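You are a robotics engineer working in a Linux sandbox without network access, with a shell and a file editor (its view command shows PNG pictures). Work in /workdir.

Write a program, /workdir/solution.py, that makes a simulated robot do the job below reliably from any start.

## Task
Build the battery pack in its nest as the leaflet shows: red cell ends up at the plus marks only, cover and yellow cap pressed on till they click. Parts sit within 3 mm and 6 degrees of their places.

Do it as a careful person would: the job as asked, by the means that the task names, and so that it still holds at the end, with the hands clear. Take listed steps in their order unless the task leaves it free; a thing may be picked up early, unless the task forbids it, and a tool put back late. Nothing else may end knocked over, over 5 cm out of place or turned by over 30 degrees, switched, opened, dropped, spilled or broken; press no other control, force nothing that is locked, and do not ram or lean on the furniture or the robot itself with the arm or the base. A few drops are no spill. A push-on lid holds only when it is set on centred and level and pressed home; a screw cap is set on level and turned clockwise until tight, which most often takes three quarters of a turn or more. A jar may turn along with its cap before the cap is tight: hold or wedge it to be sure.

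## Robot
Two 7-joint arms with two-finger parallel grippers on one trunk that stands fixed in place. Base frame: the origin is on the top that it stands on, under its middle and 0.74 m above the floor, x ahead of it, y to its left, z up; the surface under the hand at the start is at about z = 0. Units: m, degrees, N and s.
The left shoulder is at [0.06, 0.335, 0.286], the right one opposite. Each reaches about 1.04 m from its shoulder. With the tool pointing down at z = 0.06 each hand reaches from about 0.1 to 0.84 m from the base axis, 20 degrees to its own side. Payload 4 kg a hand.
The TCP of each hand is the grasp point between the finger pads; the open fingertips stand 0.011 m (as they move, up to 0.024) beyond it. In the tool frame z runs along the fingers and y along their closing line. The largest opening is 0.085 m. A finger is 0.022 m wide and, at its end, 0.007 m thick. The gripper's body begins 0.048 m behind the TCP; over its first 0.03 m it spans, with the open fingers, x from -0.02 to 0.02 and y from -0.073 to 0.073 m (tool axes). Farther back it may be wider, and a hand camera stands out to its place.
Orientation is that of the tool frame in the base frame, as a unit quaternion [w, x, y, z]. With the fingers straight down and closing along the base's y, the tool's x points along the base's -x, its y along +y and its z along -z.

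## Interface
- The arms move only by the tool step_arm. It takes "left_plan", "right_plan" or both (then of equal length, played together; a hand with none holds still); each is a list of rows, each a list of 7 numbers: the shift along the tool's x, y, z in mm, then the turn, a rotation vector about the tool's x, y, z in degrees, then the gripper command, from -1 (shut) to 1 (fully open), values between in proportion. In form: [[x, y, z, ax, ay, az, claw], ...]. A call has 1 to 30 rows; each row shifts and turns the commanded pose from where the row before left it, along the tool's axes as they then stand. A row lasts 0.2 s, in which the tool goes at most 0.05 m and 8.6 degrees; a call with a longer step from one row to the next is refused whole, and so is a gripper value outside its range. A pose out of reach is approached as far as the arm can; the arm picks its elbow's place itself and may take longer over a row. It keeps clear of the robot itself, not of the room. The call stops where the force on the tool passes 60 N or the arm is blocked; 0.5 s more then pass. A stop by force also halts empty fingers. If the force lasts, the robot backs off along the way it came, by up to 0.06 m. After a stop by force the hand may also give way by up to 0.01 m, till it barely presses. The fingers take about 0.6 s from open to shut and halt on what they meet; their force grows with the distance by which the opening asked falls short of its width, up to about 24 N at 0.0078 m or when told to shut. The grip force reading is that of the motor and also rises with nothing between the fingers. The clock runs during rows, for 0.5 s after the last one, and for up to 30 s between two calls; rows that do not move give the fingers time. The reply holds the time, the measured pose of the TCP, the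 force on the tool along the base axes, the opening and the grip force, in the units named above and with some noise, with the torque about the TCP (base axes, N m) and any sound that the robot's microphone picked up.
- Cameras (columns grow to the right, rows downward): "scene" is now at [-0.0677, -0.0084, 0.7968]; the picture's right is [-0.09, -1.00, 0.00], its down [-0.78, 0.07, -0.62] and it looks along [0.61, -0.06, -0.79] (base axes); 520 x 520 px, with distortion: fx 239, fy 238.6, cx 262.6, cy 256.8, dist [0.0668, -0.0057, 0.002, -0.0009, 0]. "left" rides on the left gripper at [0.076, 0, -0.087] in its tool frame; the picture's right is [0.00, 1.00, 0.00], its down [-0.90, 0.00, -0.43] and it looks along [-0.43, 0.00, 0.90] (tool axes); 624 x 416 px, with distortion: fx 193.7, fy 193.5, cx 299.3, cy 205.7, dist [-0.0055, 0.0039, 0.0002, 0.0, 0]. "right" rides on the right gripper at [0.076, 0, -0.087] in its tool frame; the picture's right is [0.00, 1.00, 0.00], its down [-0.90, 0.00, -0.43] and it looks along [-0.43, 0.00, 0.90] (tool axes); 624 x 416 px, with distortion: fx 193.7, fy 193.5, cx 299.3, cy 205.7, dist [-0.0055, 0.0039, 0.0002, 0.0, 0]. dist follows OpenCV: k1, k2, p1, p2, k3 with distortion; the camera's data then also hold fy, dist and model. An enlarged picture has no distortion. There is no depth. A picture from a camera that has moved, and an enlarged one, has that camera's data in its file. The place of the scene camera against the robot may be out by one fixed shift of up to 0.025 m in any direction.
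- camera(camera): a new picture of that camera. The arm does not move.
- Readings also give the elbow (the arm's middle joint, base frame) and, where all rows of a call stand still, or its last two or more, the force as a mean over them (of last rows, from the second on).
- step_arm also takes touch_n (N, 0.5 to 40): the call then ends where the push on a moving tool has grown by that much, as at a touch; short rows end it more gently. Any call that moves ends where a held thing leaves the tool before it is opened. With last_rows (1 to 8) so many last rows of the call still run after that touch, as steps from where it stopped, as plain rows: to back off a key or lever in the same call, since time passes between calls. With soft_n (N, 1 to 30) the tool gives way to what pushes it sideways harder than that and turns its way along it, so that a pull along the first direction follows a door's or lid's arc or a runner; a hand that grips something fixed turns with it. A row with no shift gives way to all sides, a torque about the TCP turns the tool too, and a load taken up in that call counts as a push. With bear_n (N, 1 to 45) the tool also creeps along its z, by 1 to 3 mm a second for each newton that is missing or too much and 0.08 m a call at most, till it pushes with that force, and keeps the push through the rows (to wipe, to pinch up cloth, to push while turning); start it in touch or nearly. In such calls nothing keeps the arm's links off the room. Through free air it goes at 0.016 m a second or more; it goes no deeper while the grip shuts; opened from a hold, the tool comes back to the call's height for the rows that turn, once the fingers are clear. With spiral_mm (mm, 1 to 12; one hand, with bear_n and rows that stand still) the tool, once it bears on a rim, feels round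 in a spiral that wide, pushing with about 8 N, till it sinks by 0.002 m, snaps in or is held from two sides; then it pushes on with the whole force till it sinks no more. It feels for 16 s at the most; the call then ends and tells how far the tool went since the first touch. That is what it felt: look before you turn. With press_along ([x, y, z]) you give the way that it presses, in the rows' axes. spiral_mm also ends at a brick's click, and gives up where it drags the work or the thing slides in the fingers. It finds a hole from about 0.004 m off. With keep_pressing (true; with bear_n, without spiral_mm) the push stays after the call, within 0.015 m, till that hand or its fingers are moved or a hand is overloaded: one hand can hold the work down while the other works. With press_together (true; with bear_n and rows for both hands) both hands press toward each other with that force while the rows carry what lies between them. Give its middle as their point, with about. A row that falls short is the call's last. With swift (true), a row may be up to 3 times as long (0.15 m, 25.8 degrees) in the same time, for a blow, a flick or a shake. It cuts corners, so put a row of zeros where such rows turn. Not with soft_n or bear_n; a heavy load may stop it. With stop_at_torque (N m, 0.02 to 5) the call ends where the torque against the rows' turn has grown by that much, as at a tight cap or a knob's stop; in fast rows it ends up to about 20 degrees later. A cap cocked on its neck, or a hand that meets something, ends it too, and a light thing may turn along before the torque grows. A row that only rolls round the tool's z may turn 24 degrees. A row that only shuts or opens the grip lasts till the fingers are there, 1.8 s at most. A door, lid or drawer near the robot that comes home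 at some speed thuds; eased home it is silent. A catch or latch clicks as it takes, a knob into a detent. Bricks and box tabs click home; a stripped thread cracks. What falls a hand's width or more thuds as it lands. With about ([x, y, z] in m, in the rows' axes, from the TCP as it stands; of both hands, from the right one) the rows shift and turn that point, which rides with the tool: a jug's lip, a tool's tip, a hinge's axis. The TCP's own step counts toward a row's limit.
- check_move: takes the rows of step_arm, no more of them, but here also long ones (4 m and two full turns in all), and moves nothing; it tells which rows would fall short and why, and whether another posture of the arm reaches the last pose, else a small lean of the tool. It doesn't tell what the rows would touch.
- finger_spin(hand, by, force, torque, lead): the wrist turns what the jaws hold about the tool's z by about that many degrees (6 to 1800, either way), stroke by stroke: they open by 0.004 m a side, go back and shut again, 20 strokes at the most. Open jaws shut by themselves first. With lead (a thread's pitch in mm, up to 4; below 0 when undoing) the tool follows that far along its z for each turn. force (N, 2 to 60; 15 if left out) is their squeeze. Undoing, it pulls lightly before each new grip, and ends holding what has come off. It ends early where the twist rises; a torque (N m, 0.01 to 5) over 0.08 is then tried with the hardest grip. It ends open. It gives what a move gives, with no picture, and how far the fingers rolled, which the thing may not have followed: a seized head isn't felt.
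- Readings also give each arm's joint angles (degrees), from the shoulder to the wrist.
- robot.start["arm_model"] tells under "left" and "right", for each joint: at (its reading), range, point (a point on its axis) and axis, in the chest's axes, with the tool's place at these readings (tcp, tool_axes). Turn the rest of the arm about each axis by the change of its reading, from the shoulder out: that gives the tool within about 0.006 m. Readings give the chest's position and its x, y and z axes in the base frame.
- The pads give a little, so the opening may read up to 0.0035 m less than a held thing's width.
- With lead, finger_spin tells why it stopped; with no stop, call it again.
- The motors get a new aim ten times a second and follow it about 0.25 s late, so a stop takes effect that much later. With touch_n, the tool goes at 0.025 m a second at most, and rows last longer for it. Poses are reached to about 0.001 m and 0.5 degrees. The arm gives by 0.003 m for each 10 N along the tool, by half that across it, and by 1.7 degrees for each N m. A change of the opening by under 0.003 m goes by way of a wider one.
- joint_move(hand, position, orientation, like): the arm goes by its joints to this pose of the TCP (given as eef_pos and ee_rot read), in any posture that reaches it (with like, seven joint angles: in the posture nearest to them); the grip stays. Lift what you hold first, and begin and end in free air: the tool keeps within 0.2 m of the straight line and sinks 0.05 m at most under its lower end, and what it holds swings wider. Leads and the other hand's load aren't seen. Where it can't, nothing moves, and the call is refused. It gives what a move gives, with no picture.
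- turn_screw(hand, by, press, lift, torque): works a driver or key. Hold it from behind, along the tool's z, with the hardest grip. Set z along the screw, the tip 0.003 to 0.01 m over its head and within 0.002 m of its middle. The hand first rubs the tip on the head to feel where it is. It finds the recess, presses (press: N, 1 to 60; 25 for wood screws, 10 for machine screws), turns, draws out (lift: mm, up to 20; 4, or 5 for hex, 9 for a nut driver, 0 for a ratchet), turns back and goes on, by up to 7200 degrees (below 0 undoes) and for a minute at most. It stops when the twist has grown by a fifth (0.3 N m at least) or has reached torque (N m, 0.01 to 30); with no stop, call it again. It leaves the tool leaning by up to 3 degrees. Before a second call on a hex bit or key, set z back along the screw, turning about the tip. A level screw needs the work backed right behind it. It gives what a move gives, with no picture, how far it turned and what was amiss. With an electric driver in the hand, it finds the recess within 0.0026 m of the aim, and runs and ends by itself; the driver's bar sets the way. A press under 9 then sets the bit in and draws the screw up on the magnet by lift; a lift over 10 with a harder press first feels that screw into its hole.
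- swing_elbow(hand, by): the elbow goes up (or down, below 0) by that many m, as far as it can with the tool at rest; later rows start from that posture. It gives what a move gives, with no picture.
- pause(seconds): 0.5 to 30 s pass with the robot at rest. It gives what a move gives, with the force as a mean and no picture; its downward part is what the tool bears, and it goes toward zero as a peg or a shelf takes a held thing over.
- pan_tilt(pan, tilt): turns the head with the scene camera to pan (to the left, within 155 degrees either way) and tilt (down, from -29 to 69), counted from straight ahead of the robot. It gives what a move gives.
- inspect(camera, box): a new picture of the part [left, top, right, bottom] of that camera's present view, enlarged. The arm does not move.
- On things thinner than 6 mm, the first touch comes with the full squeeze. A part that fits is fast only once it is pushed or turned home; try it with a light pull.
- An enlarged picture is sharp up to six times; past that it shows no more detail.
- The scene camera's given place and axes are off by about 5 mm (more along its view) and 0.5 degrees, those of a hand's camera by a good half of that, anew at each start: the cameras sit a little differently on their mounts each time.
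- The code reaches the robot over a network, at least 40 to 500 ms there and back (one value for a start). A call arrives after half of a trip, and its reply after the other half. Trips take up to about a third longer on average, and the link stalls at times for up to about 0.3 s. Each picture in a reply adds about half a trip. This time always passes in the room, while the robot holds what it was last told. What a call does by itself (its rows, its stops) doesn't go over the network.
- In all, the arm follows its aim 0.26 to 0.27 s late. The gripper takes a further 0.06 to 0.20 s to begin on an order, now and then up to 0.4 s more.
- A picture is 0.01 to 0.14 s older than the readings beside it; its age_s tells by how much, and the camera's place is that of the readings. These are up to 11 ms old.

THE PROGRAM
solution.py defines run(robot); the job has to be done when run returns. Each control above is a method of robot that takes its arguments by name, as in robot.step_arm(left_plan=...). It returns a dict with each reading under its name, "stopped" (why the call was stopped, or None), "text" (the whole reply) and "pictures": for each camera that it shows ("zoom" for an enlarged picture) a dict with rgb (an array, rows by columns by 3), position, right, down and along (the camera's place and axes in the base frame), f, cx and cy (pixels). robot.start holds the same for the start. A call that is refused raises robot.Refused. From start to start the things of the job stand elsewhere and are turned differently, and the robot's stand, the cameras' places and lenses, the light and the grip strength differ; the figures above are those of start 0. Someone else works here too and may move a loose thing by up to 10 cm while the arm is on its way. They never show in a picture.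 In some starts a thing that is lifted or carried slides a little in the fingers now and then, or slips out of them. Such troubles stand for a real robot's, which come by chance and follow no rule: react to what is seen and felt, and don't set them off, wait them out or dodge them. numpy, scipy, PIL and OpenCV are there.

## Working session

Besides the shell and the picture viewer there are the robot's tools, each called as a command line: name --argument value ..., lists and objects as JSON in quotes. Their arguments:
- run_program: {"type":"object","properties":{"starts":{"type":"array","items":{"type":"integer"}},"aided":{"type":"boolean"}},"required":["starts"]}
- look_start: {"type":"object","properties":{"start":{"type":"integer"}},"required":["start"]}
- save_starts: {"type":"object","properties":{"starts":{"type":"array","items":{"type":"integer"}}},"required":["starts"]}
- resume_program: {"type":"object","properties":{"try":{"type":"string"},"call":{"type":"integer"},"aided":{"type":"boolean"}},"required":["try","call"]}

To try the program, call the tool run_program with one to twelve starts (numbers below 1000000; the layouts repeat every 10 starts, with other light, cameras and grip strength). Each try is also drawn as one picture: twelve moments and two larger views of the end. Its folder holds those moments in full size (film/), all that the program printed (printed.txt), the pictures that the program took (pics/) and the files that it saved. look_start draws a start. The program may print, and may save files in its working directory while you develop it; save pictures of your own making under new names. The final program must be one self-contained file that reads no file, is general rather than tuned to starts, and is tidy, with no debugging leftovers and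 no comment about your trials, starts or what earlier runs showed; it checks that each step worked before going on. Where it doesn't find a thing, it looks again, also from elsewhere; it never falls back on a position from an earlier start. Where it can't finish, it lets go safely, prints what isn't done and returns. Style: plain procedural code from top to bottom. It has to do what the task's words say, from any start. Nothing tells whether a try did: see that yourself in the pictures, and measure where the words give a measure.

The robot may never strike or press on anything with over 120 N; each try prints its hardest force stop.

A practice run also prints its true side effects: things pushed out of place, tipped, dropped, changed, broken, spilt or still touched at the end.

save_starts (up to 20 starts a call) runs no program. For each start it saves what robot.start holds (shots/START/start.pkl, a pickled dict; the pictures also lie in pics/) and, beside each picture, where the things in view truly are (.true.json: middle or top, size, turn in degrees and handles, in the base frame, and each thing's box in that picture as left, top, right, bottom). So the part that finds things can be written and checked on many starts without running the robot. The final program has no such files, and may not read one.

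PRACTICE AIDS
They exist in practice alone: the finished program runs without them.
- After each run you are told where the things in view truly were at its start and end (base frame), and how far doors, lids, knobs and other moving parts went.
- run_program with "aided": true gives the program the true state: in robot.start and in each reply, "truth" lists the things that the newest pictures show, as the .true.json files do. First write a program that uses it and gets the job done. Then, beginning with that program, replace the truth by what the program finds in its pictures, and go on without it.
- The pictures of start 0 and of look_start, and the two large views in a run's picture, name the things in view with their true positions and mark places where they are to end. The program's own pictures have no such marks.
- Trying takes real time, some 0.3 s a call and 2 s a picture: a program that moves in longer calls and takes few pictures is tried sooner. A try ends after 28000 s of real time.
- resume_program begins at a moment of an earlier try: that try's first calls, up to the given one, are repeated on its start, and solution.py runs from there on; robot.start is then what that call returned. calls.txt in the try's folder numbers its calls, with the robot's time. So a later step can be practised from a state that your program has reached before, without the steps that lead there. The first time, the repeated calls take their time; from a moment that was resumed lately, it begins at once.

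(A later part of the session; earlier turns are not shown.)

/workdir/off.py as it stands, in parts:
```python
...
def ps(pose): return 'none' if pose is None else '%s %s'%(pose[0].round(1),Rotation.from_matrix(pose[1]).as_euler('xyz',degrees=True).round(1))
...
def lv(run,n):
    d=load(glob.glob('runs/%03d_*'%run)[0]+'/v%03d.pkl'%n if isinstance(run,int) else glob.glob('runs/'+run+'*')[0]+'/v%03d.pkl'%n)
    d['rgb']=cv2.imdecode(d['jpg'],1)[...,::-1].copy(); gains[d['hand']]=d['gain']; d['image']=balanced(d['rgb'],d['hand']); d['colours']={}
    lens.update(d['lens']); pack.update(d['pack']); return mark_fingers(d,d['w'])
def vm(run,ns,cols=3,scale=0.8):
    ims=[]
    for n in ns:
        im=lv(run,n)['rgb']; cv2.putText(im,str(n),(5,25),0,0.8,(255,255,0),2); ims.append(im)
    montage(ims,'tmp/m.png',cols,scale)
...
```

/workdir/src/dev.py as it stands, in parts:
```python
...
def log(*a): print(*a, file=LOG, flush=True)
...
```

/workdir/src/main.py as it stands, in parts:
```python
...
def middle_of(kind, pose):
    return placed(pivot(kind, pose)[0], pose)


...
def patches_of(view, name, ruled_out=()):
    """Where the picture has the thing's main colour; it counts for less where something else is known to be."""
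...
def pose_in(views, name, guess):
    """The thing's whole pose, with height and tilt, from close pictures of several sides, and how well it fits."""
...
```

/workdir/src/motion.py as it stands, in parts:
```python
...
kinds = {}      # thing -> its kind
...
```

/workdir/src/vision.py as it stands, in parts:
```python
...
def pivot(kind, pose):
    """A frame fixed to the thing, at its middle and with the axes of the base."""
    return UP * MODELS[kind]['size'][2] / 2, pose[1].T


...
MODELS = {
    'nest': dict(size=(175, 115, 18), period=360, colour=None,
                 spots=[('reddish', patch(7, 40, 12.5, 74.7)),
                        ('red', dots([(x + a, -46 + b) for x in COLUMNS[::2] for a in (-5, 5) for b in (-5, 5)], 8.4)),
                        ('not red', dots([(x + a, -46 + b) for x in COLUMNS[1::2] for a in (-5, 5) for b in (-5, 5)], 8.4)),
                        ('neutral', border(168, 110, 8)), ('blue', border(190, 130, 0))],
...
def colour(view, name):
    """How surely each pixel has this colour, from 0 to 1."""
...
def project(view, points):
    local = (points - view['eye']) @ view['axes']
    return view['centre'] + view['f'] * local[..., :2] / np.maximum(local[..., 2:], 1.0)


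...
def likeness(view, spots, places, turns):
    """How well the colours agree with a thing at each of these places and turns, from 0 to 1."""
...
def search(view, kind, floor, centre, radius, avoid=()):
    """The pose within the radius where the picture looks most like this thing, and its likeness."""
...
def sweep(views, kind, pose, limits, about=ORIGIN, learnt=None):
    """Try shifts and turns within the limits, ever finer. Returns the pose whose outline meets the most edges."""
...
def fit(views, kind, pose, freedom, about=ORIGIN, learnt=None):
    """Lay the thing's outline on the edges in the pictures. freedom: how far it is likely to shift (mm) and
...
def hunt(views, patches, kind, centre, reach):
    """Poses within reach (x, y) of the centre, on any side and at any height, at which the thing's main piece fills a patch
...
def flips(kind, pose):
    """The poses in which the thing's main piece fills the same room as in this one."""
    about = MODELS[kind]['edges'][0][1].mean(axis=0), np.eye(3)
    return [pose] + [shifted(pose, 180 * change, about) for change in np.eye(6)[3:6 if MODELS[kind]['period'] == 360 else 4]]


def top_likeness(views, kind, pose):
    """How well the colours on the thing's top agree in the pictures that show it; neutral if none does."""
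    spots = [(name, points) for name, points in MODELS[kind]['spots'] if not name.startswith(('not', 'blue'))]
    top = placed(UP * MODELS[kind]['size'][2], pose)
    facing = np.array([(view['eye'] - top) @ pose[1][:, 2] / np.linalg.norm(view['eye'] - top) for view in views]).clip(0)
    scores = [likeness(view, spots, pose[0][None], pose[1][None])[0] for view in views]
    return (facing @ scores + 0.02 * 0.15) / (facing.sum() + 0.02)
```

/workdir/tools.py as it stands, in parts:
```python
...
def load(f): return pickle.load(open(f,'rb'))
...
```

```bash
cd /workdir && sed -n 418,680p src/main.py; cat src/dev.py src/inject.py mk.sh mki.sh sl.sh lg.sh
```

```text
def carry(robot, name, plan, end, more=0):
    """Lift the held thing and take it over the end pose, no higher than it takes to clear all even if it slides."""
    hand, kind = plan['hand'], kinds[name]
    if rise(robot, hand, 24) or not holding(plan):
        raise Trouble('the %s could not be lifted' % name)
    (p0, R0), (p, R) = aim[hand], joined(end, inverse(plan['held']))
    load = placed(bulk(kind), plan['held'])
    margin = more + np.clip(tip_length(plan['holds']) - load[:, 2].min() + 6, 18, 32)
    points, walls = np.vstack([gripper(plan['holds']), load]), walls_around(name, 8)
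    swing = heading(hand, (p, R))[0] - heading(hand, (p0, R0))[0]
    lean = Rotation.from_matrix(R0.T @ turn('z', -swing) @ R).as_rotvec(degrees=True)
    way = []
    for t in np.linspace(0, 1, int(max(np.hypot(*(p - p0)[:2]) / 28, np.hypot(swing, np.linalg.norm(lean)) / 7.5)) + 2):
        way.append(((p0 + t * (p - p0)) * [1, 1, 0], turn('z', t * swing) @ R0 @ Rotation.from_rotvec(t * lean, degrees=True).as_matrix()))
        while gap(points, way[-1], walls) < margin:
            way[-1][0][2] += 3
    heights = ndimage.maximum_filter1d([at[2] for at, _ in way], 3)
    stopped = move(robot, hand, [(np.r_[at[:2], z], at_R) for (at, at_R), z in zip(way, heights)])
    if stopped or np.hypot(*(tcp(hand)[0] - p)[:2]) > 6:
        raise Trouble(stopped or 'the %s hand fell short of its goal' % hand)


# ---------------------------------------------------------------- setting in

NUDGES = [(0, 0), (0, 0), (1, 0), (-1, 0), (0, 1), (0, -1), (1, 1), (-1, -1), (1, -1), (-1, 1), (2, 0), (-2, 0), (0, 2), (0, -2)]


def insert(robot, name, plan, end, rim, push, fingers_above=0):
    """Carry the held thing over the end pose and lower it till it is there, or as low as the fingers may go.
    rim is the height at which its foot can first meet something."""
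    hand, nudges = plan['hand'], list(NUDGES)

    def tool_at(height, nudge=(0, 0)):
        return joined((np.r_[end[0][:2] + nudge, height], end[1]), inverse(plan['held']))

    def foot():
        return joined(tcp(hand), plan['held'])[0][2]

    carry(robot, name, plan, end)
    for _ in range(len(NUDGES) + 4):
        if check_hold(robot, name, plan):
            nudges = list(NUDGES)
        if not nudges:
            break
        nudge = 1.1 * np.array(nudges.pop(0))
        p, R = tool_at(rim + 1.5, nudge)
        way = [(np.r_[p[:2], max(aim[hand][0][2], p[2] + 3)], R), (p, R)]
        if not (move(robot, hand, way, step=4, touch_n=push) or settle(robot, hand, p, R)):
            bias = (aim[hand][0] - p) * [0.5, 0.5, 0]
            lowest = fingers_above + below_tcp(R, plan['holds']) - tool_at(0)[0][2]
            p, R = tool_at(max(lowest, end[0][2] - 2.5), nudge)
            move(robot, hand, [(p + bias, R)], step=3, touch_n=push)
            if holding(plan) and foot() < max(lowest, end[0][2]) + 1.6:
                return
        if not holding(plan):
            raise Trouble('the %s has left the fingers' % name)
        rise(robot, hand, max(rim + 10 - foot(), 5))
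    raise Trouble('the %s does not go in' % name)


def clicked():
    heard = [word for word in ' '.join(sounds).replace(',', ' ').split() if word in ('snap', 'pop')]
    return heard[-1:] == ['snap']


def press(robot, hand, limit):
    """Push on in small steps until something clicks, or with this force at the most."""
    p, R = aim[hand]
    for depth in np.arange(1.2, 18, 1.2):
        if clicked() or force(hand)[2] > limit or move(robot, hand, [(p - depth * UP, R)], rest=3):
            break
    move(robot, hand, [(tcp(hand)[0], R)])


def let_go(robot, plan, height):
    """Open the fingers a little and take them straight up."""
    hand = plan['hand']
    plan.pop('holds', None)
    if jaws[hand] == 0:
        set_jaws(robot, hand, min(max(plan['width'], opening(hand)) + 6, 85))
    rise(robot, hand, height + below_tcp(aim[hand][1], opening(hand)) - aim[hand][0][2])


def press_home(robot, hand, spot):
    """Press on this spot with the tips of the shut fingers till it clicks."""
    R = upright(heading(hand, aim[hand])[0])
    travel(robot, hand, spot + (tip_length(0) + 18) * UP, R, 0, 0)
    move(robot, hand, [(spot + (tip_length(0) - 2) * UP, R)], step=2, touch_n=3)
    press(robot, hand, 27)
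    rise(robot, hand, 30)
    set_jaws(robot, hand, 60)


def is_at(kind, pose, goal):
    """Whether the pose lies well within what the task allows."""
    spin = wrap(yaw_of(pose[1]) - yaw_of(goal[1]), MODELS[kind]['period']) if MODELS[kind]['period'] else 0
    return np.linalg.norm(pose[0] - goal[0]) < 2.6 and abs(spin) < 4 and tilt_of(pose[1]) < 4


def check_place(robot, hand, name, goal):
    """See that the thing sits at its goal. If it does not, note where it is."""
    kind = kinds[name]
    pose, share = fit([look(robot, hand, surround(kind, goal, 10))], kind, goal, (3, 3, 0, 0, 0, 3))
    pack['after'] = pose, share
    if share < GOOD_FIT.get(kind, 0.6) or not is_at(kind, pose, goal):
        pose, share = measure(robot, name, goal)
        if share < 0.6 * GOOD_FIT.get(kind, 0.6) or not is_at(kind, pose, goal):
            where[name] = pose
            raise Trouble('the %s does not sit right' % name)


def set_down(robot, name, plan, end, push):
    """Lower the held thing from above this pose till it bears on the table, and let go."""
    hand, (p, R) = plan['hand'], joined(end, inverse(plan['held']))
    lowest = max(p[2] - 25, below_tcp(R, plan['holds']) + 1)
    move(robot, hand, [(np.r_[p[:2], z], R) for z in (aim[hand][0][2], lowest)], step=3, touch_n=push)
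    where[name] = end


def put_aside(robot, name, plan):
    """Set the thing down on the bare table if it is still held, the way up that it was."""
    up = AXES[(AXES @ joined(tcp(plan['hand']), plan['held'])[1][2]).argmax()]
    end, _ = spare_place(name, plan, RESTS[(RESTS[:, 2] @ up).argmax()])
    carry(robot, name, plan, end, max(MODELS[kinds[name]]['size']) / 2)
    set_down(robot, name, plan, end, 8)


def recover(robot, name, plan):
    """Free the hand after a step that did not work, and take it up."""
    try:
        if holding(plan):
            put_aside(robot, name, plan)
    except Trouble:
        if holding(plan):
            set_down(robot, name, plan, joined(tcp(plan['hand']), plan['held']), 4)
    let_go(robot, plan, sky() + 10)


def fit_in(robot, name, x, y, seat, rim, push, fingers_above=0):
    """Take the thing and set it in the pack with its foot at (x, y, seat) in the nest's axes."""
    kind, failed = kinds[name], []
    goal = joined(pack['nest'], level(x, y, seat, 0))
    top = seat + MODELS[kind]['size'][2]
    for _ in range(10):
        plan = {}
        try:
            approach(robot, name, goal, failed, plan)
            grasp(robot, name, plan)
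            if plan['rest'] is not None:
                carry(robot, name, plan, plan['end'])
                check_hold(robot, name, plan)
                set_down(robot, name, plan, plan['end'], 3)
                let_go(robot, plan, sky() + 10)
                continue
            del sounds[:]
            insert(robot, name, plan, plan['end'], rim, push, fingers_above)
            where[name] = goal
            if kind in PRESS_AT:
                press(robot, plan['hand'], 14)
            let_go(robot, plan, max(pack['top'], top) + 26)
            if kind in PRESS_AT and not clicked():
                press_home(robot, plan['hand'], placed(np.array(PRESS_AT[kind]), goal))
                if not clicked():
                    raise Trouble('the %s does not click' % name)
            check_place(robot, plan['hand'], name, plan['end'])
            built[name], pack['top'] = where.pop(name), max(pack['top'], top)
            return
        except Trouble as trouble:
            print('%s: %s' % (name, trouble))
            if 'holds' not in plan:
                failed.append(plan)
            recover(robot, name, plan)
    raise Trouble('the %s could not be set in' % name)


# ---------------------------------------------------------------- the job

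def nearest(kind):
    names = [name for name in where if kinds[name] == kind]
    if not names:
        raise Trouble('no %s is left' % kind)
    return min(names, key=lambda name: np.linalg.norm(where[name][0] - pack['nest'][0]))


def pick_out(robot, views, name, floor):
    """The pose of a thing that stands on this floor, from wide pictures; more are taken if these do not show it."""
    for again in (False, True):
        if again:
            views += survey(robot, True)
        pose, sure = max((locate(view, kinds[name], floor, np.array([420, view['eye'][1]]), 300, others_like(name))
                          for view in views), key=lambda find: find[1])
        if sure > 0.2 - 0.1 * again:
            return pose
    raise Trouble('the %s is not to be found' % name)


def take_stock(robot):
    """Find the nest and all parts."""
    views = survey(robot)
    kinds['nest'] = 'nest'
    nest = pick_out(robot, views, 'nest', 0)
    pack.update(y=nest[0][1], top=19)
    pack['nest'] = calibrate(robot, nest)
    views = [mounted(view, mount[view['hand']]) for view in views]
    map_table(views)
    for name in ('rack', 'cover', 'shell', 'frame', 'cap', 'board', 'wide plate', 'other wide plate', 'narrow plate', 'button'):
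        kinds[name] = name.replace('other ', '')
        where[name] = pick_out(robot, views, name, TRAY_FLOOR if name.endswith(('plate', 'button')) else 0)
    row = [where[name][0] for name in ('wide plate', 'other wide plate')]
    gap_in_row = (where['button'][0] + min(row, key=lambda place: np.linalg.norm(place - where['button'][0]))) / 2
    where['spring'], kinds['spring'] = level(*gap_in_row, 0), 'spring'
    view = min(views, key=lambda view: abs(view['eye'][1] - where['rack'][0][1]))
    for k, (x, y) in enumerate(RACK_HOLES):
        name, pose = 'cell %d' % (k + 1), joined(where['rack'], level(x, y, 6, 0))
        redness = sample(colour(view, 'reddish'), project(view, placed(disc(11, 65, 65), pose)), 0).mean()
        where[name], kinds[name] = pose, 'plus cell' if redness > 0.4 else 'minus cell'


def build(robot):
    take_stock(robot)
    fit_in(robot, 'shell', 0, 0, 8, 19, 8)
    for x in COLUMNS[::2]:
        for y in (12.5, -12.5):
            fit_in(robot, nearest('plus cell'), x, y, 11, 32.5, 6)
    for x in COLUMNS[1::2]:
        for y in (12.5, -12.5):
            fit_in(robot, nearest('minus cell'), x, y, 11, 32.5, 6, fingers_above=78)
    fit_in(robot, 'frame', 0, 0, 66, 77, 6)
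    fit_in(robot, 'narrow plate', TABS[0], 0, 77.2, 82.5, 4)
    fit_in(robot, nearest('wide plate'), TABS[1], 0, 77.2, 82.5, 4)
    fit_in(robot, nearest('wide plate'), TABS[2], 0, 77.2, 82.5, 4)
    fit_in(robot, 'board', 0, 0, 81.6, 94, 4)
    fit_in(robot, 'spring', 43, 0, 83, 92, 3)
    fit_in(robot, 'button', 43, 0, 87, 96, 3)
    fit_in(robot, 'cover', 0, 0, 28.5, 106, 4)
    fit_in(robot, 'cap', -26, 0, 99, 106, 4)


def run(robot):
    note(robot.start)
    pack['y'] = 0.0
    for hand in HANDS:
        picture, (p, R) = robot.start['pictures'][hand], tcp(hand)
        axes = np.array([picture[k] for k in ('right', 'down', 'along')]).T
        lens[hand] = dict(place=(np.array(picture['position']) * 1000 - p) @ axes, axes=R.T @ axes, f=picture['f'],
                          centre=np.array([picture['cx'], picture['cy']]), size=np.array(picture['rgb'].shape[1::-1]))
        mount[hand], jaws[hand] = np.zeros(6), 85
    for hand in HANDS:
        note(robot.joint_move(hand=hand, position=[0.42, 0.24 * SIDE[hand], 0.33], orientation=[0, 1, 0, 0],
                              like=[20, 25, 0, 85, 0, 70, -20]))
        aim[hand] = tcp(hand)
    try:
        build(robot)
    except Trouble as trouble:
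        print('Not finished:', trouble)
    for hand in HANDS:
        make_room(robot, hand, pack['y'])


# ==== DEV
import pickle, time, traceback, warnings
warnings.simplefilter('ignore')
np.set_printoptions(suppress=True, precision=1, linewidth=200)
LOG = open('log.txt', 'w')
def log(*a): print(*a, file=LOG, flush=True)
def ps(p): return 'none' if p is None else '%s%s' % (p[0].round(1), Rotation.from_matrix(p[1]).as_euler('xyz', degrees=True).round(1))
D = dict(n=0, calls=0, truth=None)
def wrap_(name, after=None, before=None):
    f = globals()[name]
    def g(*a, **k):
        if before: before(*a, **k)
        r = f(*a, **k)
        if after: after(r, *a, **k)
        return r
    globals()[name] = g
def a_look(v, robot, hand, points=None):
    D['n'] += 1; v['n'] = D['n']
    d = {k: x for k, x in v.items() if k not in ('image', 'colours', 'covered', 'fingers')}; d['jpg'] = cv2.imencode('.png', D['rgb'][..., ::-1])[1]; d['gain'] = gains.get(hand); d['truth'] = D['truth']
    d['lens'] = dict(lens); d['pack'] = dict(pack); d['w'] = opening(hand); d['state'] = dict(where), dict(built), dict(kinds)
    pickle.dump(d, open('v%03d.pkl' % D['n'], 'wb'))
wrap_('look', a_look)
wrap_('locate', lambda r, v, kind, floor, c, rad, avoid=(): (rad < 200 or r[1] > .2) and log('  locate v%d' % v['n'], kind, ps(r[0]), '%.2f' % r[1]))
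wrap_('calibrate', lambda r, *a: log('calib', ps(r), mount))
wrap_('grasp', lambda r, robot, name, p: log('  picked', p['hand'], 'psi %.0f' % heading(p['hand'], tcp(p['hand']))[0], 'grip', p['grip'][0], 'held', p['held'][0], 'w %.1f' % p['holds'], 'f', now[p['hand'] + '_finger_force'], 'lean %.0f' % (180 - tilt_of(p['grip'][1]))))
def a_hold(r, robot, name, plan):
    h, share, old = plan['last']; hand = plan['hand']
    t = ''
    if D['truth']:
        c = joined(joined(tcp(hand), h), (UP * MODELS[kinds[name]]['size'][2] / 2, np.eye(3)))[0]
        T = D['truth']['things'] if isinstance(D['truth'], dict) else D['truth']
        if T:
            q = min(T, key=lambda q: np.linalg.norm(np.array(q['centre']) * 1000 - c)); t = 'truth-est %s tilt %s' % (np.array(q['centre']) * 1000 - c, q.get('tilt'))
    log('  hold v%d' % D['n'], h[0] - old[0], Rotation.from_matrix(h[1] @ old[1].T).as_rotvec(degrees=True), '%.2f' % share, 'SLID' if r else '', t)
wrap_('check_hold', a_hold)
wrap_('insert', lambda r, robot, name, plan, end, *a: log('  inserted', ps(joined(inverse(end), joined(tcp(plan['hand']), plan['held'])))))
wrap_('check_place', lambda r, robot, hand, name, goal: log('  after v%d' % D['n'], ps(joined(inverse(goal), pack['after'][0])), '%.2f' % pack['after'][1]))
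def near_truth(kind, pose):
    T = D['truth']; T = (T['things'] if isinstance(T, dict) else T) or []
    if not T: return ''
    c = middle_of(kind, pose); q = min(T, key=lambda q: np.linalg.norm(np.array(q['centre']) * 1000 - c))
    return 'truth %s %s tilt %s yaw %s' % (q['name'], np.array(q['centre']) * 1000 - c, q.get('tilt'), q.get('yaw'))
def a_measure(r, robot, name, pose):
    log('  RETRY measure v%d' % D['n'], name, ps(pose), '->', ps(r[0]), 'tilt %.0f share %.2f' % (tilt_of(r[0][1]), r[1]), near_truth(kinds[name], r[0]))
    pickle.dump((name, pose, r), open('m%03d.pkl' % D['n'], 'wb'))
wrap_('measure', a_measure)
wrap_('hunt', lambda r, views, p, kind, c, reach: np.ndim(reach) and log('  hunt v%d' % views[-1]['n'], kind, *((ps(r[0][0]), '%.2f' % r[0][1]) if r else ())))
wrap_('set_down', lambda r, robot, name, plan, end, push: log('  RETRY set_down', ps(end), 'got', (joined(tcp(plan['hand']), plan['held'])[0] - end[0])))
wrap_('recover', None, lambda robot, name, plan: log('  RETRY', traceback.format_exc().strip().split('\n')[-1], 'call', D['calls']))
wrap_('press_home', None, lambda *a: log('  RETRY press_home'))
wrap_('fit_in', None, lambda robot, name, *a, **k: log(name, 'call', D['calls'], 't', now['clock']))
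run0 = run
def run(robot):
    t0 = time.time()
    def hook(name):
        f = getattr(robot, name)
        def g(**k):
            D['calls'] += 1
            if name == 'step_arm' and D.get('tamper'): D['tamper'](k)
            r = f(**k)
            if name == 'inspect': D['rgb'] = r['pictures']['zoom']['rgb']; D['truth'] = r.get('truth')
            extra = [l for l in r['text'].split('\n') if not l.startswith(('left', 'right', 'clock', 'chest', 'head ', 'truth')) and 'as much as was asked' not in l]
            if extra and name != 'inspect': log('    >> call', D['calls'], r.get('clock'), *[l[:230] for l in extra])
            if r.get('stopped') and name == 'step_arm':
                h = 'left' if 'left_plan' in k else 'right'; log('    stop', D['calls'], np.array(r[h + '_eef_pos']) * 1000, r[h + '_wrist_force'], 'w', r[h + '_gripper_width'])
            return r
        setattr(robot, name, g)
    for n in ('step_arm', 'inspect', 'joint_move'): hook(n)
    try: run0(robot)
    except Exception: log(traceback.format_exc()); print(traceback.format_exc()[-400:])
    log('END', D['calls'], now['clock'], 'real %.0f' % (time.time() - t0))

# ==== INJECT
build0, carry0 = build, carry
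DROPPED = set()
def carry(robot, name, plan, end, more=0):
    rng = D['rng']
    if name not in DROPPED and not more and rng.random() < D['p'] * (0.6 if 'cell' in name else 1):
        DROPPED.add(name); f = rng.uniform(0.15, 1.0); calls = [0]
        def tamper(k):
            calls[0] += 1
            if calls[0] == 2:
                rows = k[plan['hand'] + '_plan']; i = int(f * (len(rows) - 3))
                k[plan['hand'] + '_plan'] = [r[:6] + [min(1.0, (plan['holds'] + 6) / 42.6 - 1)] if j >= i else r for j, r in enumerate(rows)]
                D['tamper'] = None; log('  INJECT drop', name, 'f %.2f' % f, 'row', i, len(rows))
        D['tamper'] = tamper
    return carry0(robot, name, plan, end, more)
def topple(robot, name):
    rng = D['rng']; plan = {}; kind = kinds[name]
    here = where[name]
    approach(robot, name, here, [], plan); grasp(robot, name, plan); hand = plan['hand']
    end, _ = spare_place(name, plan, np.eye(3)); carry0(robot, name, plan, end)
    p, R = aim[hand]; size = MODELS[kind]['size']
    opts = [(p + UP * (max(size) / 2 + 25), R @ turn(a, s)) for a in 'xy' for s in (65, -65)]
    W = walls_around(name, 0)
    opts = [o for o in opts if strain(hand, o) < 5 and gap(gripper(plan['holds']), o, W) > 10] or [(p, R)]
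    o = opts[rng.integers(len(opts))]
    move(robot, hand, [(o[0], R), o]); set_jaws(robot, hand, min(85, plan['holds'] + 30)); move(robot, hand, [(o[0] + 70 * UP, o[1]), (o[0] + 70 * UP, R)])
    where[name] = end; log('  INJECT topple', name, ps(joined(inverse((p, R)), o)))
    return here
def build(robot):
    D['rng'] = rng = np.random.default_rng(int(robot.start['pictures']['scene']['rgb'].sum()) + SALT)
    D['p'] = 0
    if rng.random() < P_BUILD:
        D['p'] = P_DROP; log('MODE build'); return build0(robot)
    log('MODE topple'); take_stock(robot); PRESS_AT.clear()
    for name in rng.permutation(NAMES)[:N_TOPPLE]:
        name = str(name); log('TOPPLE', name)
        try:
            here = topple(robot, name)
            if 'cell' in name: here = level(*max((q for q in pack['spare'] if 450 < q[0] < 580 and abs(q[1]) < 420), key=lambda q: min(q[2], *[np.linalg.norm(q[:2] - w[0][:2]) - 40 for w in where.values()]))[:2], 0, 0)
            g = joined(inverse(pack['nest']), here); top = pack['top']
            goal0 = level
            fit_in(robot, name, g[0][0], g[0][1], here[0][2], here[0][2] + 6, 4)
            where[name] = built.pop(name); pack['top'] = top; log('TOPPLE OK', name)
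        except Trouble as t: log('TOPPLE FAILED', name, t)
cat src/motion.py src/vision.py src/main.py src/dev.py > solution.py; python -m py_compile solution.py
(cat src/motion.py src/vision.py src/main.py src/dev.py; echo "$1"; cat src/inject.py) > solution.py; python -m py_compile solution.py
grep -v "^  locate v[1-4] \|^calib\|  stop \|  inserted\|  after\|^  File\|^    [a-z~^]\|^    *[~^]" runs/$1/log.txt | sed 's/; the commanded.*//; s/  */ /g; s/<run_path>.//; s/\[ /[/g' | awk -v a="$2" 'a=="" || $0 ~ a {f=1} f' | cut -c1-${4:-200} | head -${3:-40}
for d in runs/$1; do echo "== $d"; awk '/ call [0-9]+ t /{part=$1" "$2} /SLID|>>|Error|RETRY/{print substr(part,1,10) "|" substr($0,1,150)}' $d/log.txt | grep -v "heard: snap" | sed 's/; the commanded.*//; s/  */ /g' | head -${2:-8}; done
```

```bash
cd /workdir && cat off.py fd3.py tmp/st.py tmp/h.py; ls runs | tail -30; nproc; sed -n 297,302p src/vision.py
```

```text
import sys,time
from tools import montage,load,glob,C0,Image
exec(open('src/motion.py').read()+open('src/vision.py').read())
np.set_printoptions(precision=2,suppress=True,linewidth=200)
CAM=np.load('tmp/cam.npy')
def mkview(f,hand=None,cal=True):
    p=load(f); hand=hand or p['hand']; t,R=p['tcp']
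    if abs(t).max()<5: t=t*1000
    C=np.stack([p['right'],p['down'],p['along']],1); m=(CAM[:6] if hand=='left' else CAM[6:])*cal
    eye=t+C@C0.T@(np.array([76.4,0,-86.6])+m[:3]); C=C@Rotation.from_rotvec(m[3:],degrees=True).as_matrix()
    w=p.get('w',85)
    return mark_fingers(dict(rgb=p['rgb'],image=balanced(p['rgb'],hand),colours={},eye=eye,axes=C,f=p['f'],centre=np.array([p['cx'],p['cy']]),tool=(t,R)),w)
def draw(view,kind,pose,im=None,edges=True):
    im=np.ascontiguousarray(view['rgb'].copy()) if im is None else im
    if pose is None: return im
    if edges:
        e=edges_near(view,kind,pose,1.0); m=misfit(view,pose,e)
        for q,c,d in zip(project(view,placed(e[:,:3],pose)),e[:,7],m):
            cv2.circle(im,tuple((q*16).astype(int)),20,(0,255,255) if c and abs(d)<0.5 else (255,0,255),-1,cv2.LINE_AA,4)
    else:
        for n,P in MODELS[kind]['edges']: cv2.polylines(im,[(cv2.convexHull(project(view,placed(P,pose)).astype(np.float32))*16).astype(np.int32)],True,(255,0,255),1,cv2.LINE_AA,4)
    return im
def ps(pose): return 'none' if pose is None else '%s %s'%(pose[0].round(1),Rotation.from_matrix(pose[1]).as_euler('xyz',degrees=True).round(1))
exec(open('src/main.py').read())
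def lv(run,n):
    d=load(glob.glob('runs/%03d_*'%run)[0]+'/v%03d.pkl'%n if isinstance(run,int) else glob.glob('runs/'+run+'*')[0]+'/v%03d.pkl'%n)
    d['rgb']=cv2.imdecode(d['jpg'],1)[...,::-1].copy(); gains[d['hand']]=d['gain']; d['image']=balanced(d['rgb'],d['hand']); d['colours']={}
    lens.update(d['lens']); pack.update(d['pack']); return mark_fingers(d,d['w'])
def vm(run,ns,cols=3,scale=0.8):
    ims=[]
    for n in ns:
        im=lv(run,n)['rgb']; cv2.putText(im,str(n),(5,25),0,0.8,(255,255,0),2); ims.append(im)
    montage(ims,'tmp/m.png',cols,scale)
import re
NAMES={'pack shell':'shell','pack cell':'cell','cell frame':'frame','narrow bus plate':'narrow plate','wide bus plate':'wide plate','protection board':'board'}
def things(v):
    T=v['truth']
    return (T['things'] if isinstance(T,dict) else T) or []
def holds(run):
    out=[]
    for l in open('runs/%s/log.txt'%run):
        m=re.match(r'  locate v(\d+) ([a-z ]+) \[(.*?)\]\[(.*?)\]',l)
        if m: last=(int(m[1]),m[2],level(*np.array(m[3].split(),float),float(m[4].split()[2])))
        m=re.match(r'  picked .* grip \[(.*?)\] held \[(.*?)\]',l)
        if m:
            ref=run<'019' or not last[1].endswith(('cell','plate'))
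            out.append(dict(kind=last[1],hover=last[0],ref=last[0]+ref,pose=last[2],held=np.array(m[2].split(),float),views=[]))
        m=re.match(r'  hold v(\d+)',l)
        if m and out: out[-1]['views'].append(int(m[1]))
    return out
def nominal(run,h):
    a=lv(run,h['ref']); R=a['tool'][1].T@h['pose'][1]
    if 'cell' in h['kind']: R=turn('z',90)@DOWN
    elif h['kind']=='spring': R=DOWN
    else:
        c=[turn('y',-l)@upright(y).T for y in (0,90,180,270) for l in (0,15,-15,30,-30)]
        R=min(c,key=lambda c:angle_between(c,R))
    return a,(h['held'],R)
exec(open('off.py').read())
import os
RUNS=[r for r in sorted(os.listdir('runs')) if r[:3]>='018']
def data(kind,which=('hover','ref','hold'),limit=8):
    out=[]
    for run in RUNS:
        hs=[h for h in holds(run) if h['kind']==kind][:1]
        for h in hs:
            a,held=nominal(run,h)
            if 'hover' in which: out.append((lv(run,h['ref']-1),h['pose']))
            if 'ref' in which: out.append((a,joined(a['tool'],held)))
            if 'hold' in which and h['views']:
                b=lv(run,h['views'][0]); out.append((b,joined(b['tool'],held)))
    return out
def dims(kind,f,par,D,spans=(1.5,1,.7),lim=(4,4,0,0,0,3)):
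    keys=list(par); x=np.array([par[k] for k in keys],float); D=list(D)
    def setm(x): MODELS[kind]['edges']=f(**dict(zip(keys,x)))
    for span in spans:
        setm(x); base=MODELS[kind]['edges']
        D=[(v,fit([v],kind,sweep([v],kind,p,lim) if span==spans[0] else p,lim)[0]) for v,p in D]
        # per piece edges, with marks as barycentric combos
        E=[]
        for v,p in D:
            e=edges_near(v,kind,p,span); n=len(e); 
            idx=[];W=[]
            for m in e[:,:3]:
                best=None
                for i,(nm,P) in enumerate(base):
                    if nm is None: continue
                    A=P[:,None];B=P[None]; d=B-A; L=(d*d).sum(-1)+1e-9; t=(((m-A)*d).sum(-1)/L).clip(0,1); r=np.linalg.norm(A+t[...,None]*d-m,axis=-1)
                    a,b=np.unravel_index(r.argmin(),r.shape)
                    if best is None or r[a,b]<best[0]-1e-6: best=(r[a,b],i,a,b,t[a,b])
                idx.append(best[1:])
            E.append((e,np.array(idx)))
        off=np.cumsum([0]+[len(P) for _,P in base])
        def res(z,split=False):
            P=np.vstack([P for _,P in f(**dict(zip(keys,z[:len(keys)])))]); out=[]
            for k,((v,p),(e,ix)) in enumerate(zip(D,E)):
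                i=off[ix[:,0].astype(int)]; m=P[i+ix[:,1].astype(int)]*(1-ix[:,3:])+P[i+ix[:,2].astype(int)]*ix[:,3:]
                c=z[len(keys)+3*k:][:3]
                out.append(misfit(v,shifted(p,[c[0],c[1],0,0,0,c[2]]),np.c_[m,e[:,3:]])*(1 if split else e[:,7]>0))
            return out if split else np.concatenate(out+[0.1*(z[:len(keys)]-x),0.05*z[len(keys):]])
        z=least_squares(res,np.r_[x,np.zeros(3*len(D))],loss='cauchy',f_scale=0.2,max_nfev=12).x; x=z[:len(keys)]
    print(kind,dict(zip(keys,x.round(2).tolist())))
    r=np.concatenate(res(z,True)); ix=np.concatenate([i[:,0] for e,i in E]); ok=np.concatenate([e[:,7]>0 for e,i in E])
    print('  ',[(base[int(i)][0],int((ix==i).sum()/len(D)),round(float((ok&(abs(r)<.4))[ix==i].mean()),2)) for i in np.unique(ix)])
    setm(x); return D
exec(open('fd3.py').read())
def stock(run):
    where.clear(); built.clear(); kinds.clear()
    views=[lv(run,n) for n in (1,2,3,4)]; lv(run,14)
    txt=open('runs/%s/log.txt'%run).read()
    m=re.search(r"'left': array\(\[(.*?)\]\), 'right': array\(\[(.*?)\]",txt)
    views=[mounted(v,np.array(m[1 if v['hand']=='left' else 2].split(','),float)) for v in views]
    map_table(views)
    for m in re.finditer(r'  locate v([1-4]) ([a-z ]+) \[(.*?)\]\[(.*?)\] (\S+)',txt):
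        k=m[2]; P=level(*np.array(m[3].split(),float),float(m[4].split()[2]))
        if k=='nest': continue
        n=k
        if k=='wide plate' and k in where and np.linalg.norm(where[k][0]-P[0])>20: n='other wide plate'
        if n not in where or float(m[5])>S[n]: where[n]=P; kinds[n]=k; S[n]=float(m[5])
    row = where['button'][0] - where['narrow plate'][0]
    where['spring'], kinds['spring'] = level(*(where['button'][0] - 41 * row / np.linalg.norm(row)), 0), 'spring'
    for k, (x, y) in enumerate(RACK_HOLES):
        where['cell %d'%(k+1)], kinds['cell %d'%(k+1)] = joined(where['rack'], level(x, y, 6, 0)), 'plus cell'
    return views
S={}
exec(open('fd3.py').read())
R={}
for run in RUNS[int(sys.argv[1])::2]:
  nc=0
  for h in holds(run):
    kind=h['kind']
    if not h['views']: continue
    nc+='cell' in kind
    if 'cell' in kind and nc>3: continue
    a,held=nominal(run,h); b=lv(run,h['views'][0])
    L=None if kind.endswith(('cell','plate')) else learn(a,kind,joined(a['tool'],held)); P=joined(b['tool'],held)
    f,sh=slide(b,kind,P,b['w'],L); e=joined(inverse(b['tool']),f); d=e[0]-held[0]
    r=[d[0],d[2],Rotation.from_matrix(e[1]@held[1].T).as_rotvec(degrees=True)[1],sh]
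    if max(map(abs,r[:3]))>1.5 or sh<0.5:
        c=joined(f,(UP*MODELS[kind]['size'][2]/2,np.eye(3)))[0]; q=min(things(b),key=lambda q:np.linalg.norm(np.array(q['centre'])*1000-c)); t=np.array(q['centre'])*1000-c
        print(run,h['views'][0],kind,np.round(r,1),*((t.round(1),q['tilt']) if np.linalg.norm(t)<15 else ()))
    else: R.setdefault(kind,[]).append(r)
if sys.argv[1]=='0':
  for k,v in R.items():
    v=np.array(v); print(k,len(v),'mean',v.mean(0),'sd',v.std(0)[:3],'min share %.2f'%v[:,3].min())
018_start22
018_start23
018_start24
018_start25
018_start26
018_start27
018_start28
018_start29
019_start13
019_start22
019_start24
019_start25
019_start28
019_start29
019_start30
019_start32
019_start34
019_start35
019_start36
019_start38
020_start40
020_start41
020_start42
020_start43
020_start44
020_start45
020_start46
020_start47
020_start48
020_start49
2
        turns = Rotation.from_rotvec(poses[:, 2:] * UP, degrees=True).as_matrix()
        return likeness(view, model['spots'], poses * [1, 1, 0] + floor * UP, turns)

    step = min(model['size'][1] / 5, model['size'][0] / 4, 8)
    swing = np.degrees(2.5 * step / max(model['size'][:2])) if model['period'] else 0
    ticks = np.arange(-int(radius / step), int(radius / step) + 1) * step
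```

```bash
cd /workdir && sh sl.sh 020_start47 "" 40; echo ======; sh sl.sh 020_start40 "" 75 220
```

```text
MODE build
END 42 110.7 real 190
======
MODE build
shell call 28 t 70.1
 locate v13 shell [387.6 -226.8 0. ][0. 0. 84.] 0.73
 locate v14 shell [387.5 -227. 0. ][0. 0. 83.9] 0.79
 picked right psi 264 grip [14. 0. 33.] held [13.7 0. 31.4] w 56.1 f 34.6 lean 0
 hold v16 [0. -0. -0.] [0.1 0.1 0. ] 0.89 truth-est [0. -0.4 0. ] tilt 0
cell 1 call 47 t 104.1
 locate v18 plus cell [462. -216.1 6. ][0. 0. 0.] 0.81
 picked right psi 180 grip [0. 0. 74.4] held [0.1 0. 72.3] w 18.5 f 34.3 lean 0
 INJECT drop cell 1 f 0.41 row 2 8
 RETRY Trouble: the cell 1 has left the fingers call 54
 locate v19 plus cell none 0.00
 hunt v20 plus cell [450.5 -166.8 15.1][8.3 40.8 99.4] 0.73
 RETRY measure v24 cell 1 [450.5 -166.8 15.1][8.3 40.8 99.4] -> [449.3 -168.1 7.6][0. -64.3 -90.6] tilt 64 share 0.93 truth pack cell [0.4 -0.2 0.3] tilt 64 yaw 86.0
 picked right psi 269 grip [16. 0. 65.] held [-23. 0. 62.4] w 18.2 f 35.1 lean 35
 hold v26 [0.1 0.2 1.5] [0. 1.1 0.1] 1.00 SLID truth-est [-1.2 -0.4 1.1] tilt 1
 RETRY set_down [552. -92. 0.][0. 0. -135.] got [0.5 -0.4 -0.9]
 locate v27 plus cell [551.1 -93. 0. ][0. 0. 0.] 1.00
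 picked right psi 225 grip [0. 0. 74.4] held [-0.1 0. 73.7] w 18.5 f 34.5 lean 0
 hold v28 [0.2 0.5 0.4] [-0.5 0.2 0. ] 0.99 truth-est [-0.3 -0.2 0.1] tilt 0
cell 7 call 95 t 195.3
 locate v30 plus cell [508.3 -257.9 6. ][0. 0. 0.] 0.80
 picked right psi 180 grip [0. 0. 74.4] held [-0.3 0. 73.9] w 18.1 f 34.8 lean 0
 INJECT drop cell 7 f 0.24 row 2 12
 RETRY Trouble: the cell 7 has left the fingers call 102
 locate v31 plus cell none 0.00
 hunt v32 plus cell [510.4 -256.2 2.2][3.8 5.2 -102.6] 0.51
 RETRY measure v36 cell 7 [510.4 -256.2 2.2][3.8 5.2 -102.6] -> [509.5 -257. 16.6][14.1 13.2 -100.8] tilt 19 share 0.83 truth pack cell [-0.4 -0.4 -0.3] tilt 20 yaw 80.0
 picked right psi 134 grip [0. 0. 74.4] held [0.8 0. 75.1] w 18.4 f 34.6 lean 0
 hold v38 [1.8 0.7 0.5] [-0.7 1.8 0. ] 0.99 SLID truth-est [-0.1 0.6 0.2] tilt 2
cell 3 call 129 t 267.5
 locate v40 plus cell [462. -299.9 6. ][0. 0. 0.] 0.82
 picked right psi 180 grip [0. 0. 74.4] held [0.2 0. 75.2] w 18.7 f 34.8 lean 0
 hold v41 [0.3 0.4 -0.3] [-0.3 0.3 0. ] 0.99 truth-est [-0.7 -0.4 -0.5] tilt 0
cell 9 call 145 t 298.1
 locate v43 plus cell [508.4 -341.7 6. ][0. 0. 0.] 0.81
 picked right psi 180 grip [0. 0. 74.4] held [0.4 0. 73.9] w 18.3 f 35.0 lean 0
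 hold v44 [-0.1 -0.5 -0. ] [0.6 -0.1 0. ] 0.94 truth-est [-0. -0.6 -0.5] tilt 1
cell 5 call 161 t 329.3
 locate v46 plus cell [462.2 -384.1 6. ][0. 0. 0.] 0.81
 picked right psi 180 grip [0. 0. 74.4] held [-0.1 0. 74.2] w 18.7 f 34.7 lean 0
 hold v47 [-0. -0.7 -0.5] [0.7 -0. -0. ] 0.99 truth-est [0.2 0.2 -1. ] tilt 1
cell 10 call 177 t 362.0
 locate v49 plus cell [508.2 -383.8 6. ][0. 0. 0.] 0.81
 picked right psi 180 grip [0. 0. 74.4] held [0.1 0. 75.3] w 18.2 f 35.0 lean 0
 hold v50 [0.3 0.9 -0.3] [-0.9 0.3 -0. ] 0.93 truth-est [-0.6 0.3 -0.4] tilt 1
cell 6 call 191 t 391.6
 locate v52 minus cell [508.3 -215.9 6. ][0. 0. 0.] 0.80
 picked right psi 180 grip [0. 0. 76.4] held [0.8 0. 76.1] w 18.3 f 35.3 lean 0
 hold v53 [-0.1 0.5 -0. ] [-0.5 -0.1 0. ] 0.99 truth-est [-0.5 0.6 0.3] tilt 179
cell 2 call 207 t 418.9
 locate v55 minus cell [462.2 -257.8 6. ][0. 0. 0.] 0.81
 picked right psi 180 grip [0. 0. 76.4] held [1. 0. 76.3] w 18.6 f 34.6 lean 0
 INJECT drop cell 2 f 0.30 row 2 11
 RETRY Trouble: the cell 2 has left the fingers call 214
 locate v56 minus cell [453.9 -230.5 6. ][0. 0. 0.] 0.14
 hunt v57 minus cell [465.3 -236.8 113.4][-178.1 0.8 -39.9] 0.50
 RETRY measure v61 cell 2 [465.3 -236.8 113.4][-178.1 0.8 -39.9] -> [464.8 -235.1 89.3][-180. -0.1 83.5] tilt 180 share 0.98 truth pack cell [0.2 0. 0.2] tilt 180 yaw 88.0
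 picked right psi 88 grip [-19.3 0. 6. ] held [-16.1 0. 11.8] w 18.3 f 34.6 lean 125
 hold v64 [-2.1 0. 3.6] [-0.2 4. 0.2] 0.81 SLID truth-est [1. 0.2 0.8] tilt 91
 RETRY set_down [423.5 -508. 9. ][0. 90. 0.] got [-0.6 0.1 1.1]
 picked right psi 180 grip [-19.3 0. 59. ] held [-35.7 0. 50.6] w 18.5 f 34.5 lean 55
 hold v67 [0.7 -0.6 0.1] [0.4 0.6 0.6] 0.63 truth-est [0. 1. -1.5] tilt 1
 RETRY set_down [456. -508. 0.][0. 0. 45.] got [0.9 0.4 0.9]
 locate v68 minus cell [457. -507.1 0. ][0. 0. 0.] 0.15
 hunt v69 minus cell [462.6 -351.8 87. ][175. -8.7 125.8] 0.37
 hunt v73 minus cell [457.6 -509.3 0.2][-4.8 6. 40.1] 0.42
 RETRY Trouble: the right hand fell short of its goal call 269
 locate v74 minus cell [456.8 -507. 0. ][0. 0. 0.] 0.22
 hunt v75 minus cell [462.1 -343.3 23.1][7.9 1.6 -8.5] 0.38
 hunt v79 minus cell [460.2 -500.3 65. ][172.3 -3. -35.2] 0.41
 RETRY Trouble: the right hand fell short of its goal call 284
 RETRY Trouble: the right hand fell short of its goal call 286
 locate v80 minus cell [457.2 -507.2 0. ][0. 0. 0.] 0.13
 hunt v81 minus cell [461.8 -338.8 16. ][-7.5 -1.7 172.2] 0.38
```

```bash
cd /workdir && cat runs/020_start47/printed.txt | head; grep -v "^calib" runs/020_start47/log.txt | cut -c1-150 | head -40; python -c "
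exec(open('off.py').read())
vm('020_start40',[58,59,60,61,68,74],3,0.8)"
```

```text
Not finished: the cap is not to be found
MODE build
  locate v1 nest [427.4  51.8   0. ][ 0.   0.  90.2] 0.52
  locate v3 nest [430.1  51.7   0. ][ 0.   0.  90.1] 0.26
  locate v3 rack [ 486.4 -198.     0. ][ 0.   0.  90.7] 0.34
  locate v4 rack [ 486.  -201.4    0. ][ 0.   0.  90.3] 0.60
  locate v1 cover [267.6 385.2   0. ][ 0.   0.  65.1] 0.28
  locate v2 cover [268.  385.9   0. ][ 0.   0.  65.1] 0.76
  locate v1 shell [348.6 -64.1   0. ][  0.   0. 114.] 0.93
  locate v2 shell [236.8 391.2   0. ][ 0.   0.  65.3] 0.25
  locate v3 shell [347.5 -64.1   0. ][  0.    0.  114.3] 0.66
  locate v3 frame [ 291.8 -312.5    0. ][ 0.   0.  79.3] 0.76
  locate v4 frame [ 290.8 -313.9    0. ][ 0.  0. 79.] 0.60
END 42 110.7 real 190
```

View /workdir/tmp/m.png

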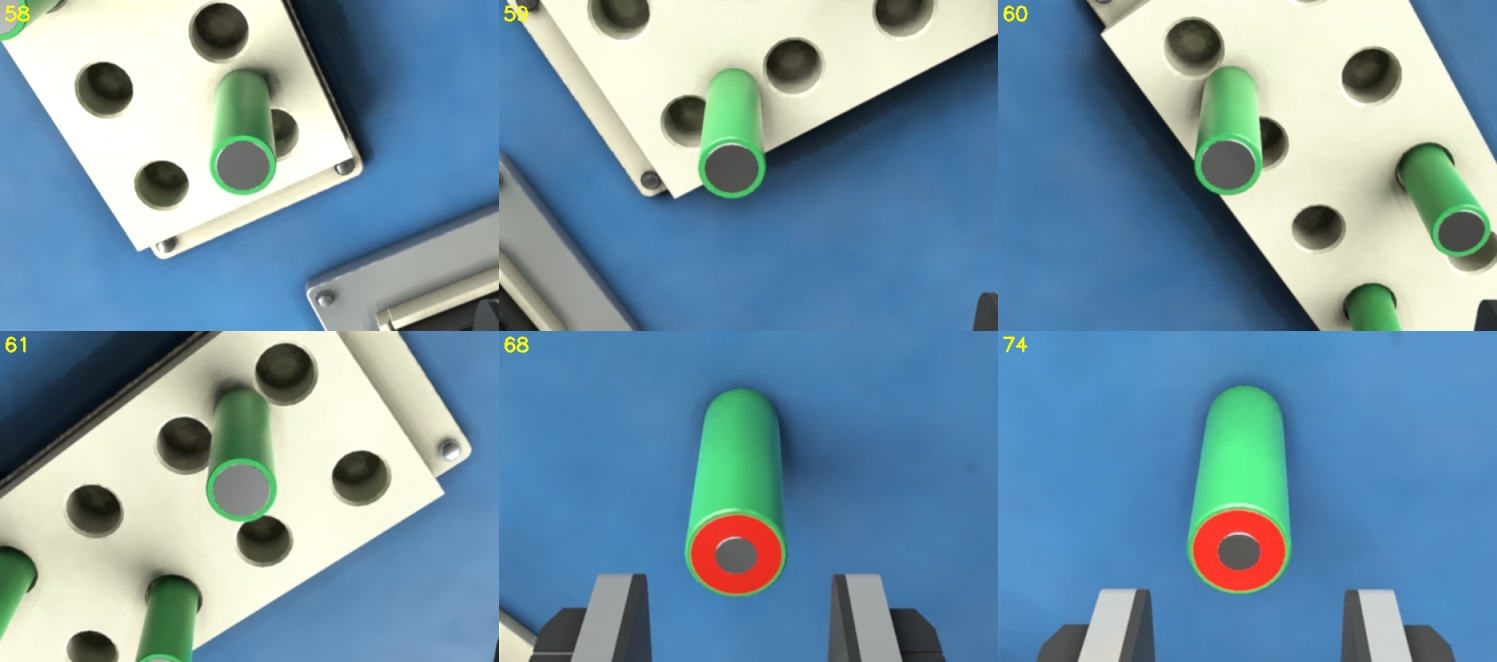

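```bash
cd /workdir && cat > tmp/pi.py <<'E'
exec(open('off.py').read())
import pickle
def setstate(v):
    for d,s in zip((where,built,kinds),v['state']): d.clear(); d.update(s)
def mviews(run,n):
    V=[lv(run,k) for k in range(n-3,n+1)]; setstate(V[-1]); name,guess,res=pickle.load(open('runs/%s/m%03d.pkl'%(run,n),'rb')); return V,name,guess,res
E
python -c "
exec(open('tmp/pi.py').read())
V,name,g,r=mviews('020_start40',61)
k=kinds[name]
for p in flips(k,r[0]):
    a=pivot(k,p); q,s=fit(V,k,sweep(V,k,p,[3]*6,a),[3]*6,a)
    print(ps(p),ps(q),s,top_likeness(V,k,q),[likeness(v,MODELS[k]['spots'][:2],q[0][None],q[1][None]) for v in V])
print(ps(pose_in(V,name,g)[0]))
vm('020_start47',[1,2,3,4],2,1.0)
"
```

```text
[ 464.8 -235.1   89.3] [-180.    -0.1   83.5] [ 464.8 -235.1   89.3] [180.   -0.1  87.4] 0.9746376811594203 0.15 [array([0.46]), array([0.01]), array([0.03]), array([0.01])]
[ 464.8 -235.    23.7] [-0.  -0.1 83.5] [ 464.8 -235.    23.7] [ 0.  -0.1 86.2] 0.9927710843373494 0.8730143184105754 [array([1.]), array([1.]), array([1.]), array([0.99])]
[ 464.8 -235.1   89.3] [-180.    -0.1   83.5]
```

View /workdir/tmp/m.png

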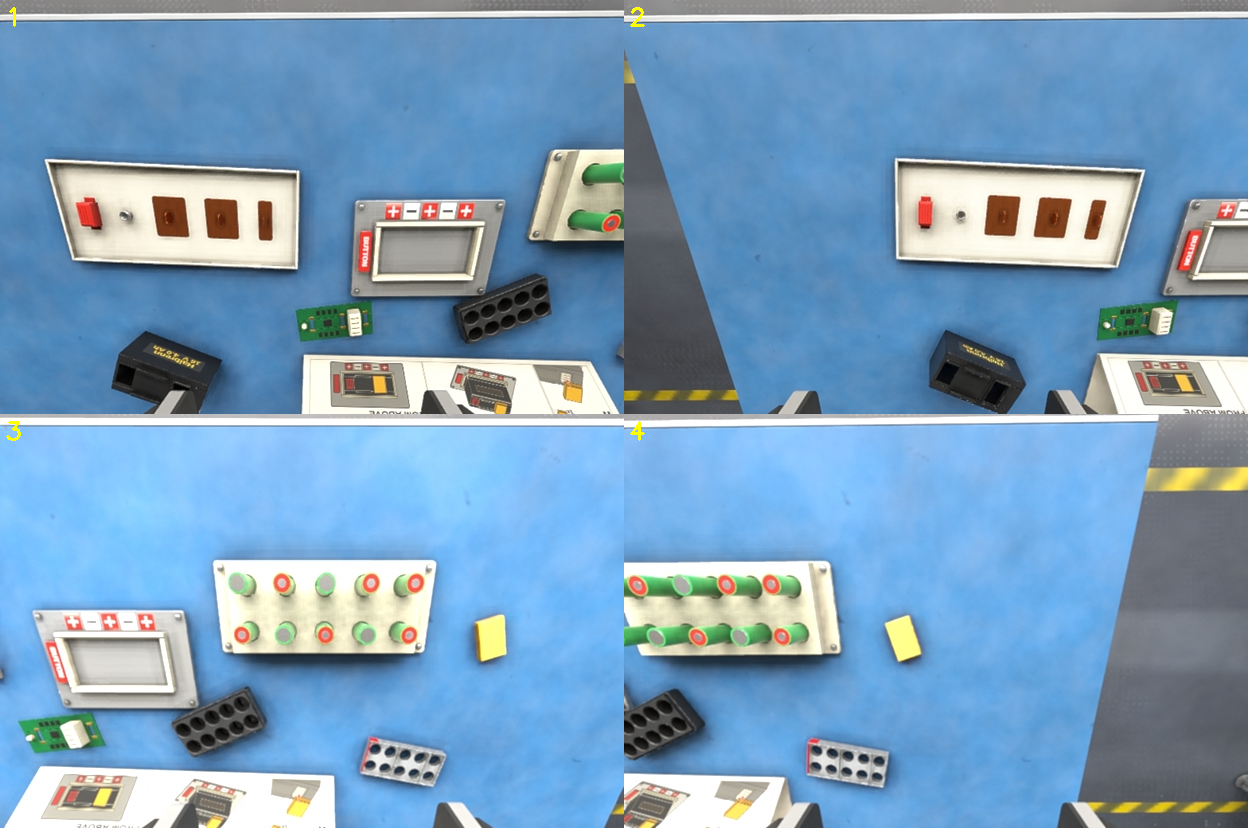

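```bash
cd /workdir && python -c "
exec(open('tmp/pi.py').read())
v=lv('020_start47',4); print(v['rgb'][224,279],v['image'][224,279],colour(v,'yellow')[224,279],v['gain']*255, v['rgb'][100,300], v['image'][100,300])
print(search(v,'cap',0,np.array([420,v['eye'][1]]),300))
for run in RUNS:
    L=[l for l in open('runs/%s/log.txt'%run) if re.match(r'  locate v[1-4] cap',l)]
    if L:
        l=max(L,key=lambda l:float(l.split()[-1])); m=re.match(r'  locate v(\d) cap \[(.*?)\]',l); v=lv(run,int(m[1])); p=project(v,np.array(m[2].split(),float)+[0,0,12]).astype(int)
        print(run,v['rgb'][p[1],p[0]],v['image'][p[1],p[0]],l.split()[-1],v['gain']*255)
V,name,g,r=mviews('020_start40',61)
k=kinds[name]
for p,s in hunt(V,[patches_of(v,name) for v in V],k,middle_of(k,g),70)[:8]: print(ps(p),middle_of(k,p),s)
"
```

```text
[254 254 141] [0.69 0.79 0.49] 0.0 [0.69 0.79 0.87] [121 181 241] [0.33 0.56 0.83]
((array([ 211.17, -644.9 ,    0.  ]), array([[-0.81, -0.59,  0.  ],
       [ 0.59, -0.81,  0.  ],
       [ 0.  ,  0.  ,  1.  ]])), np.float64(0.1970390028599938))Traceback (most recent call last):
  File "<string>", line 5, in <module>
    for run in RUNS:
               ^^^^
NameError: name 'RUNS' is not defined
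```

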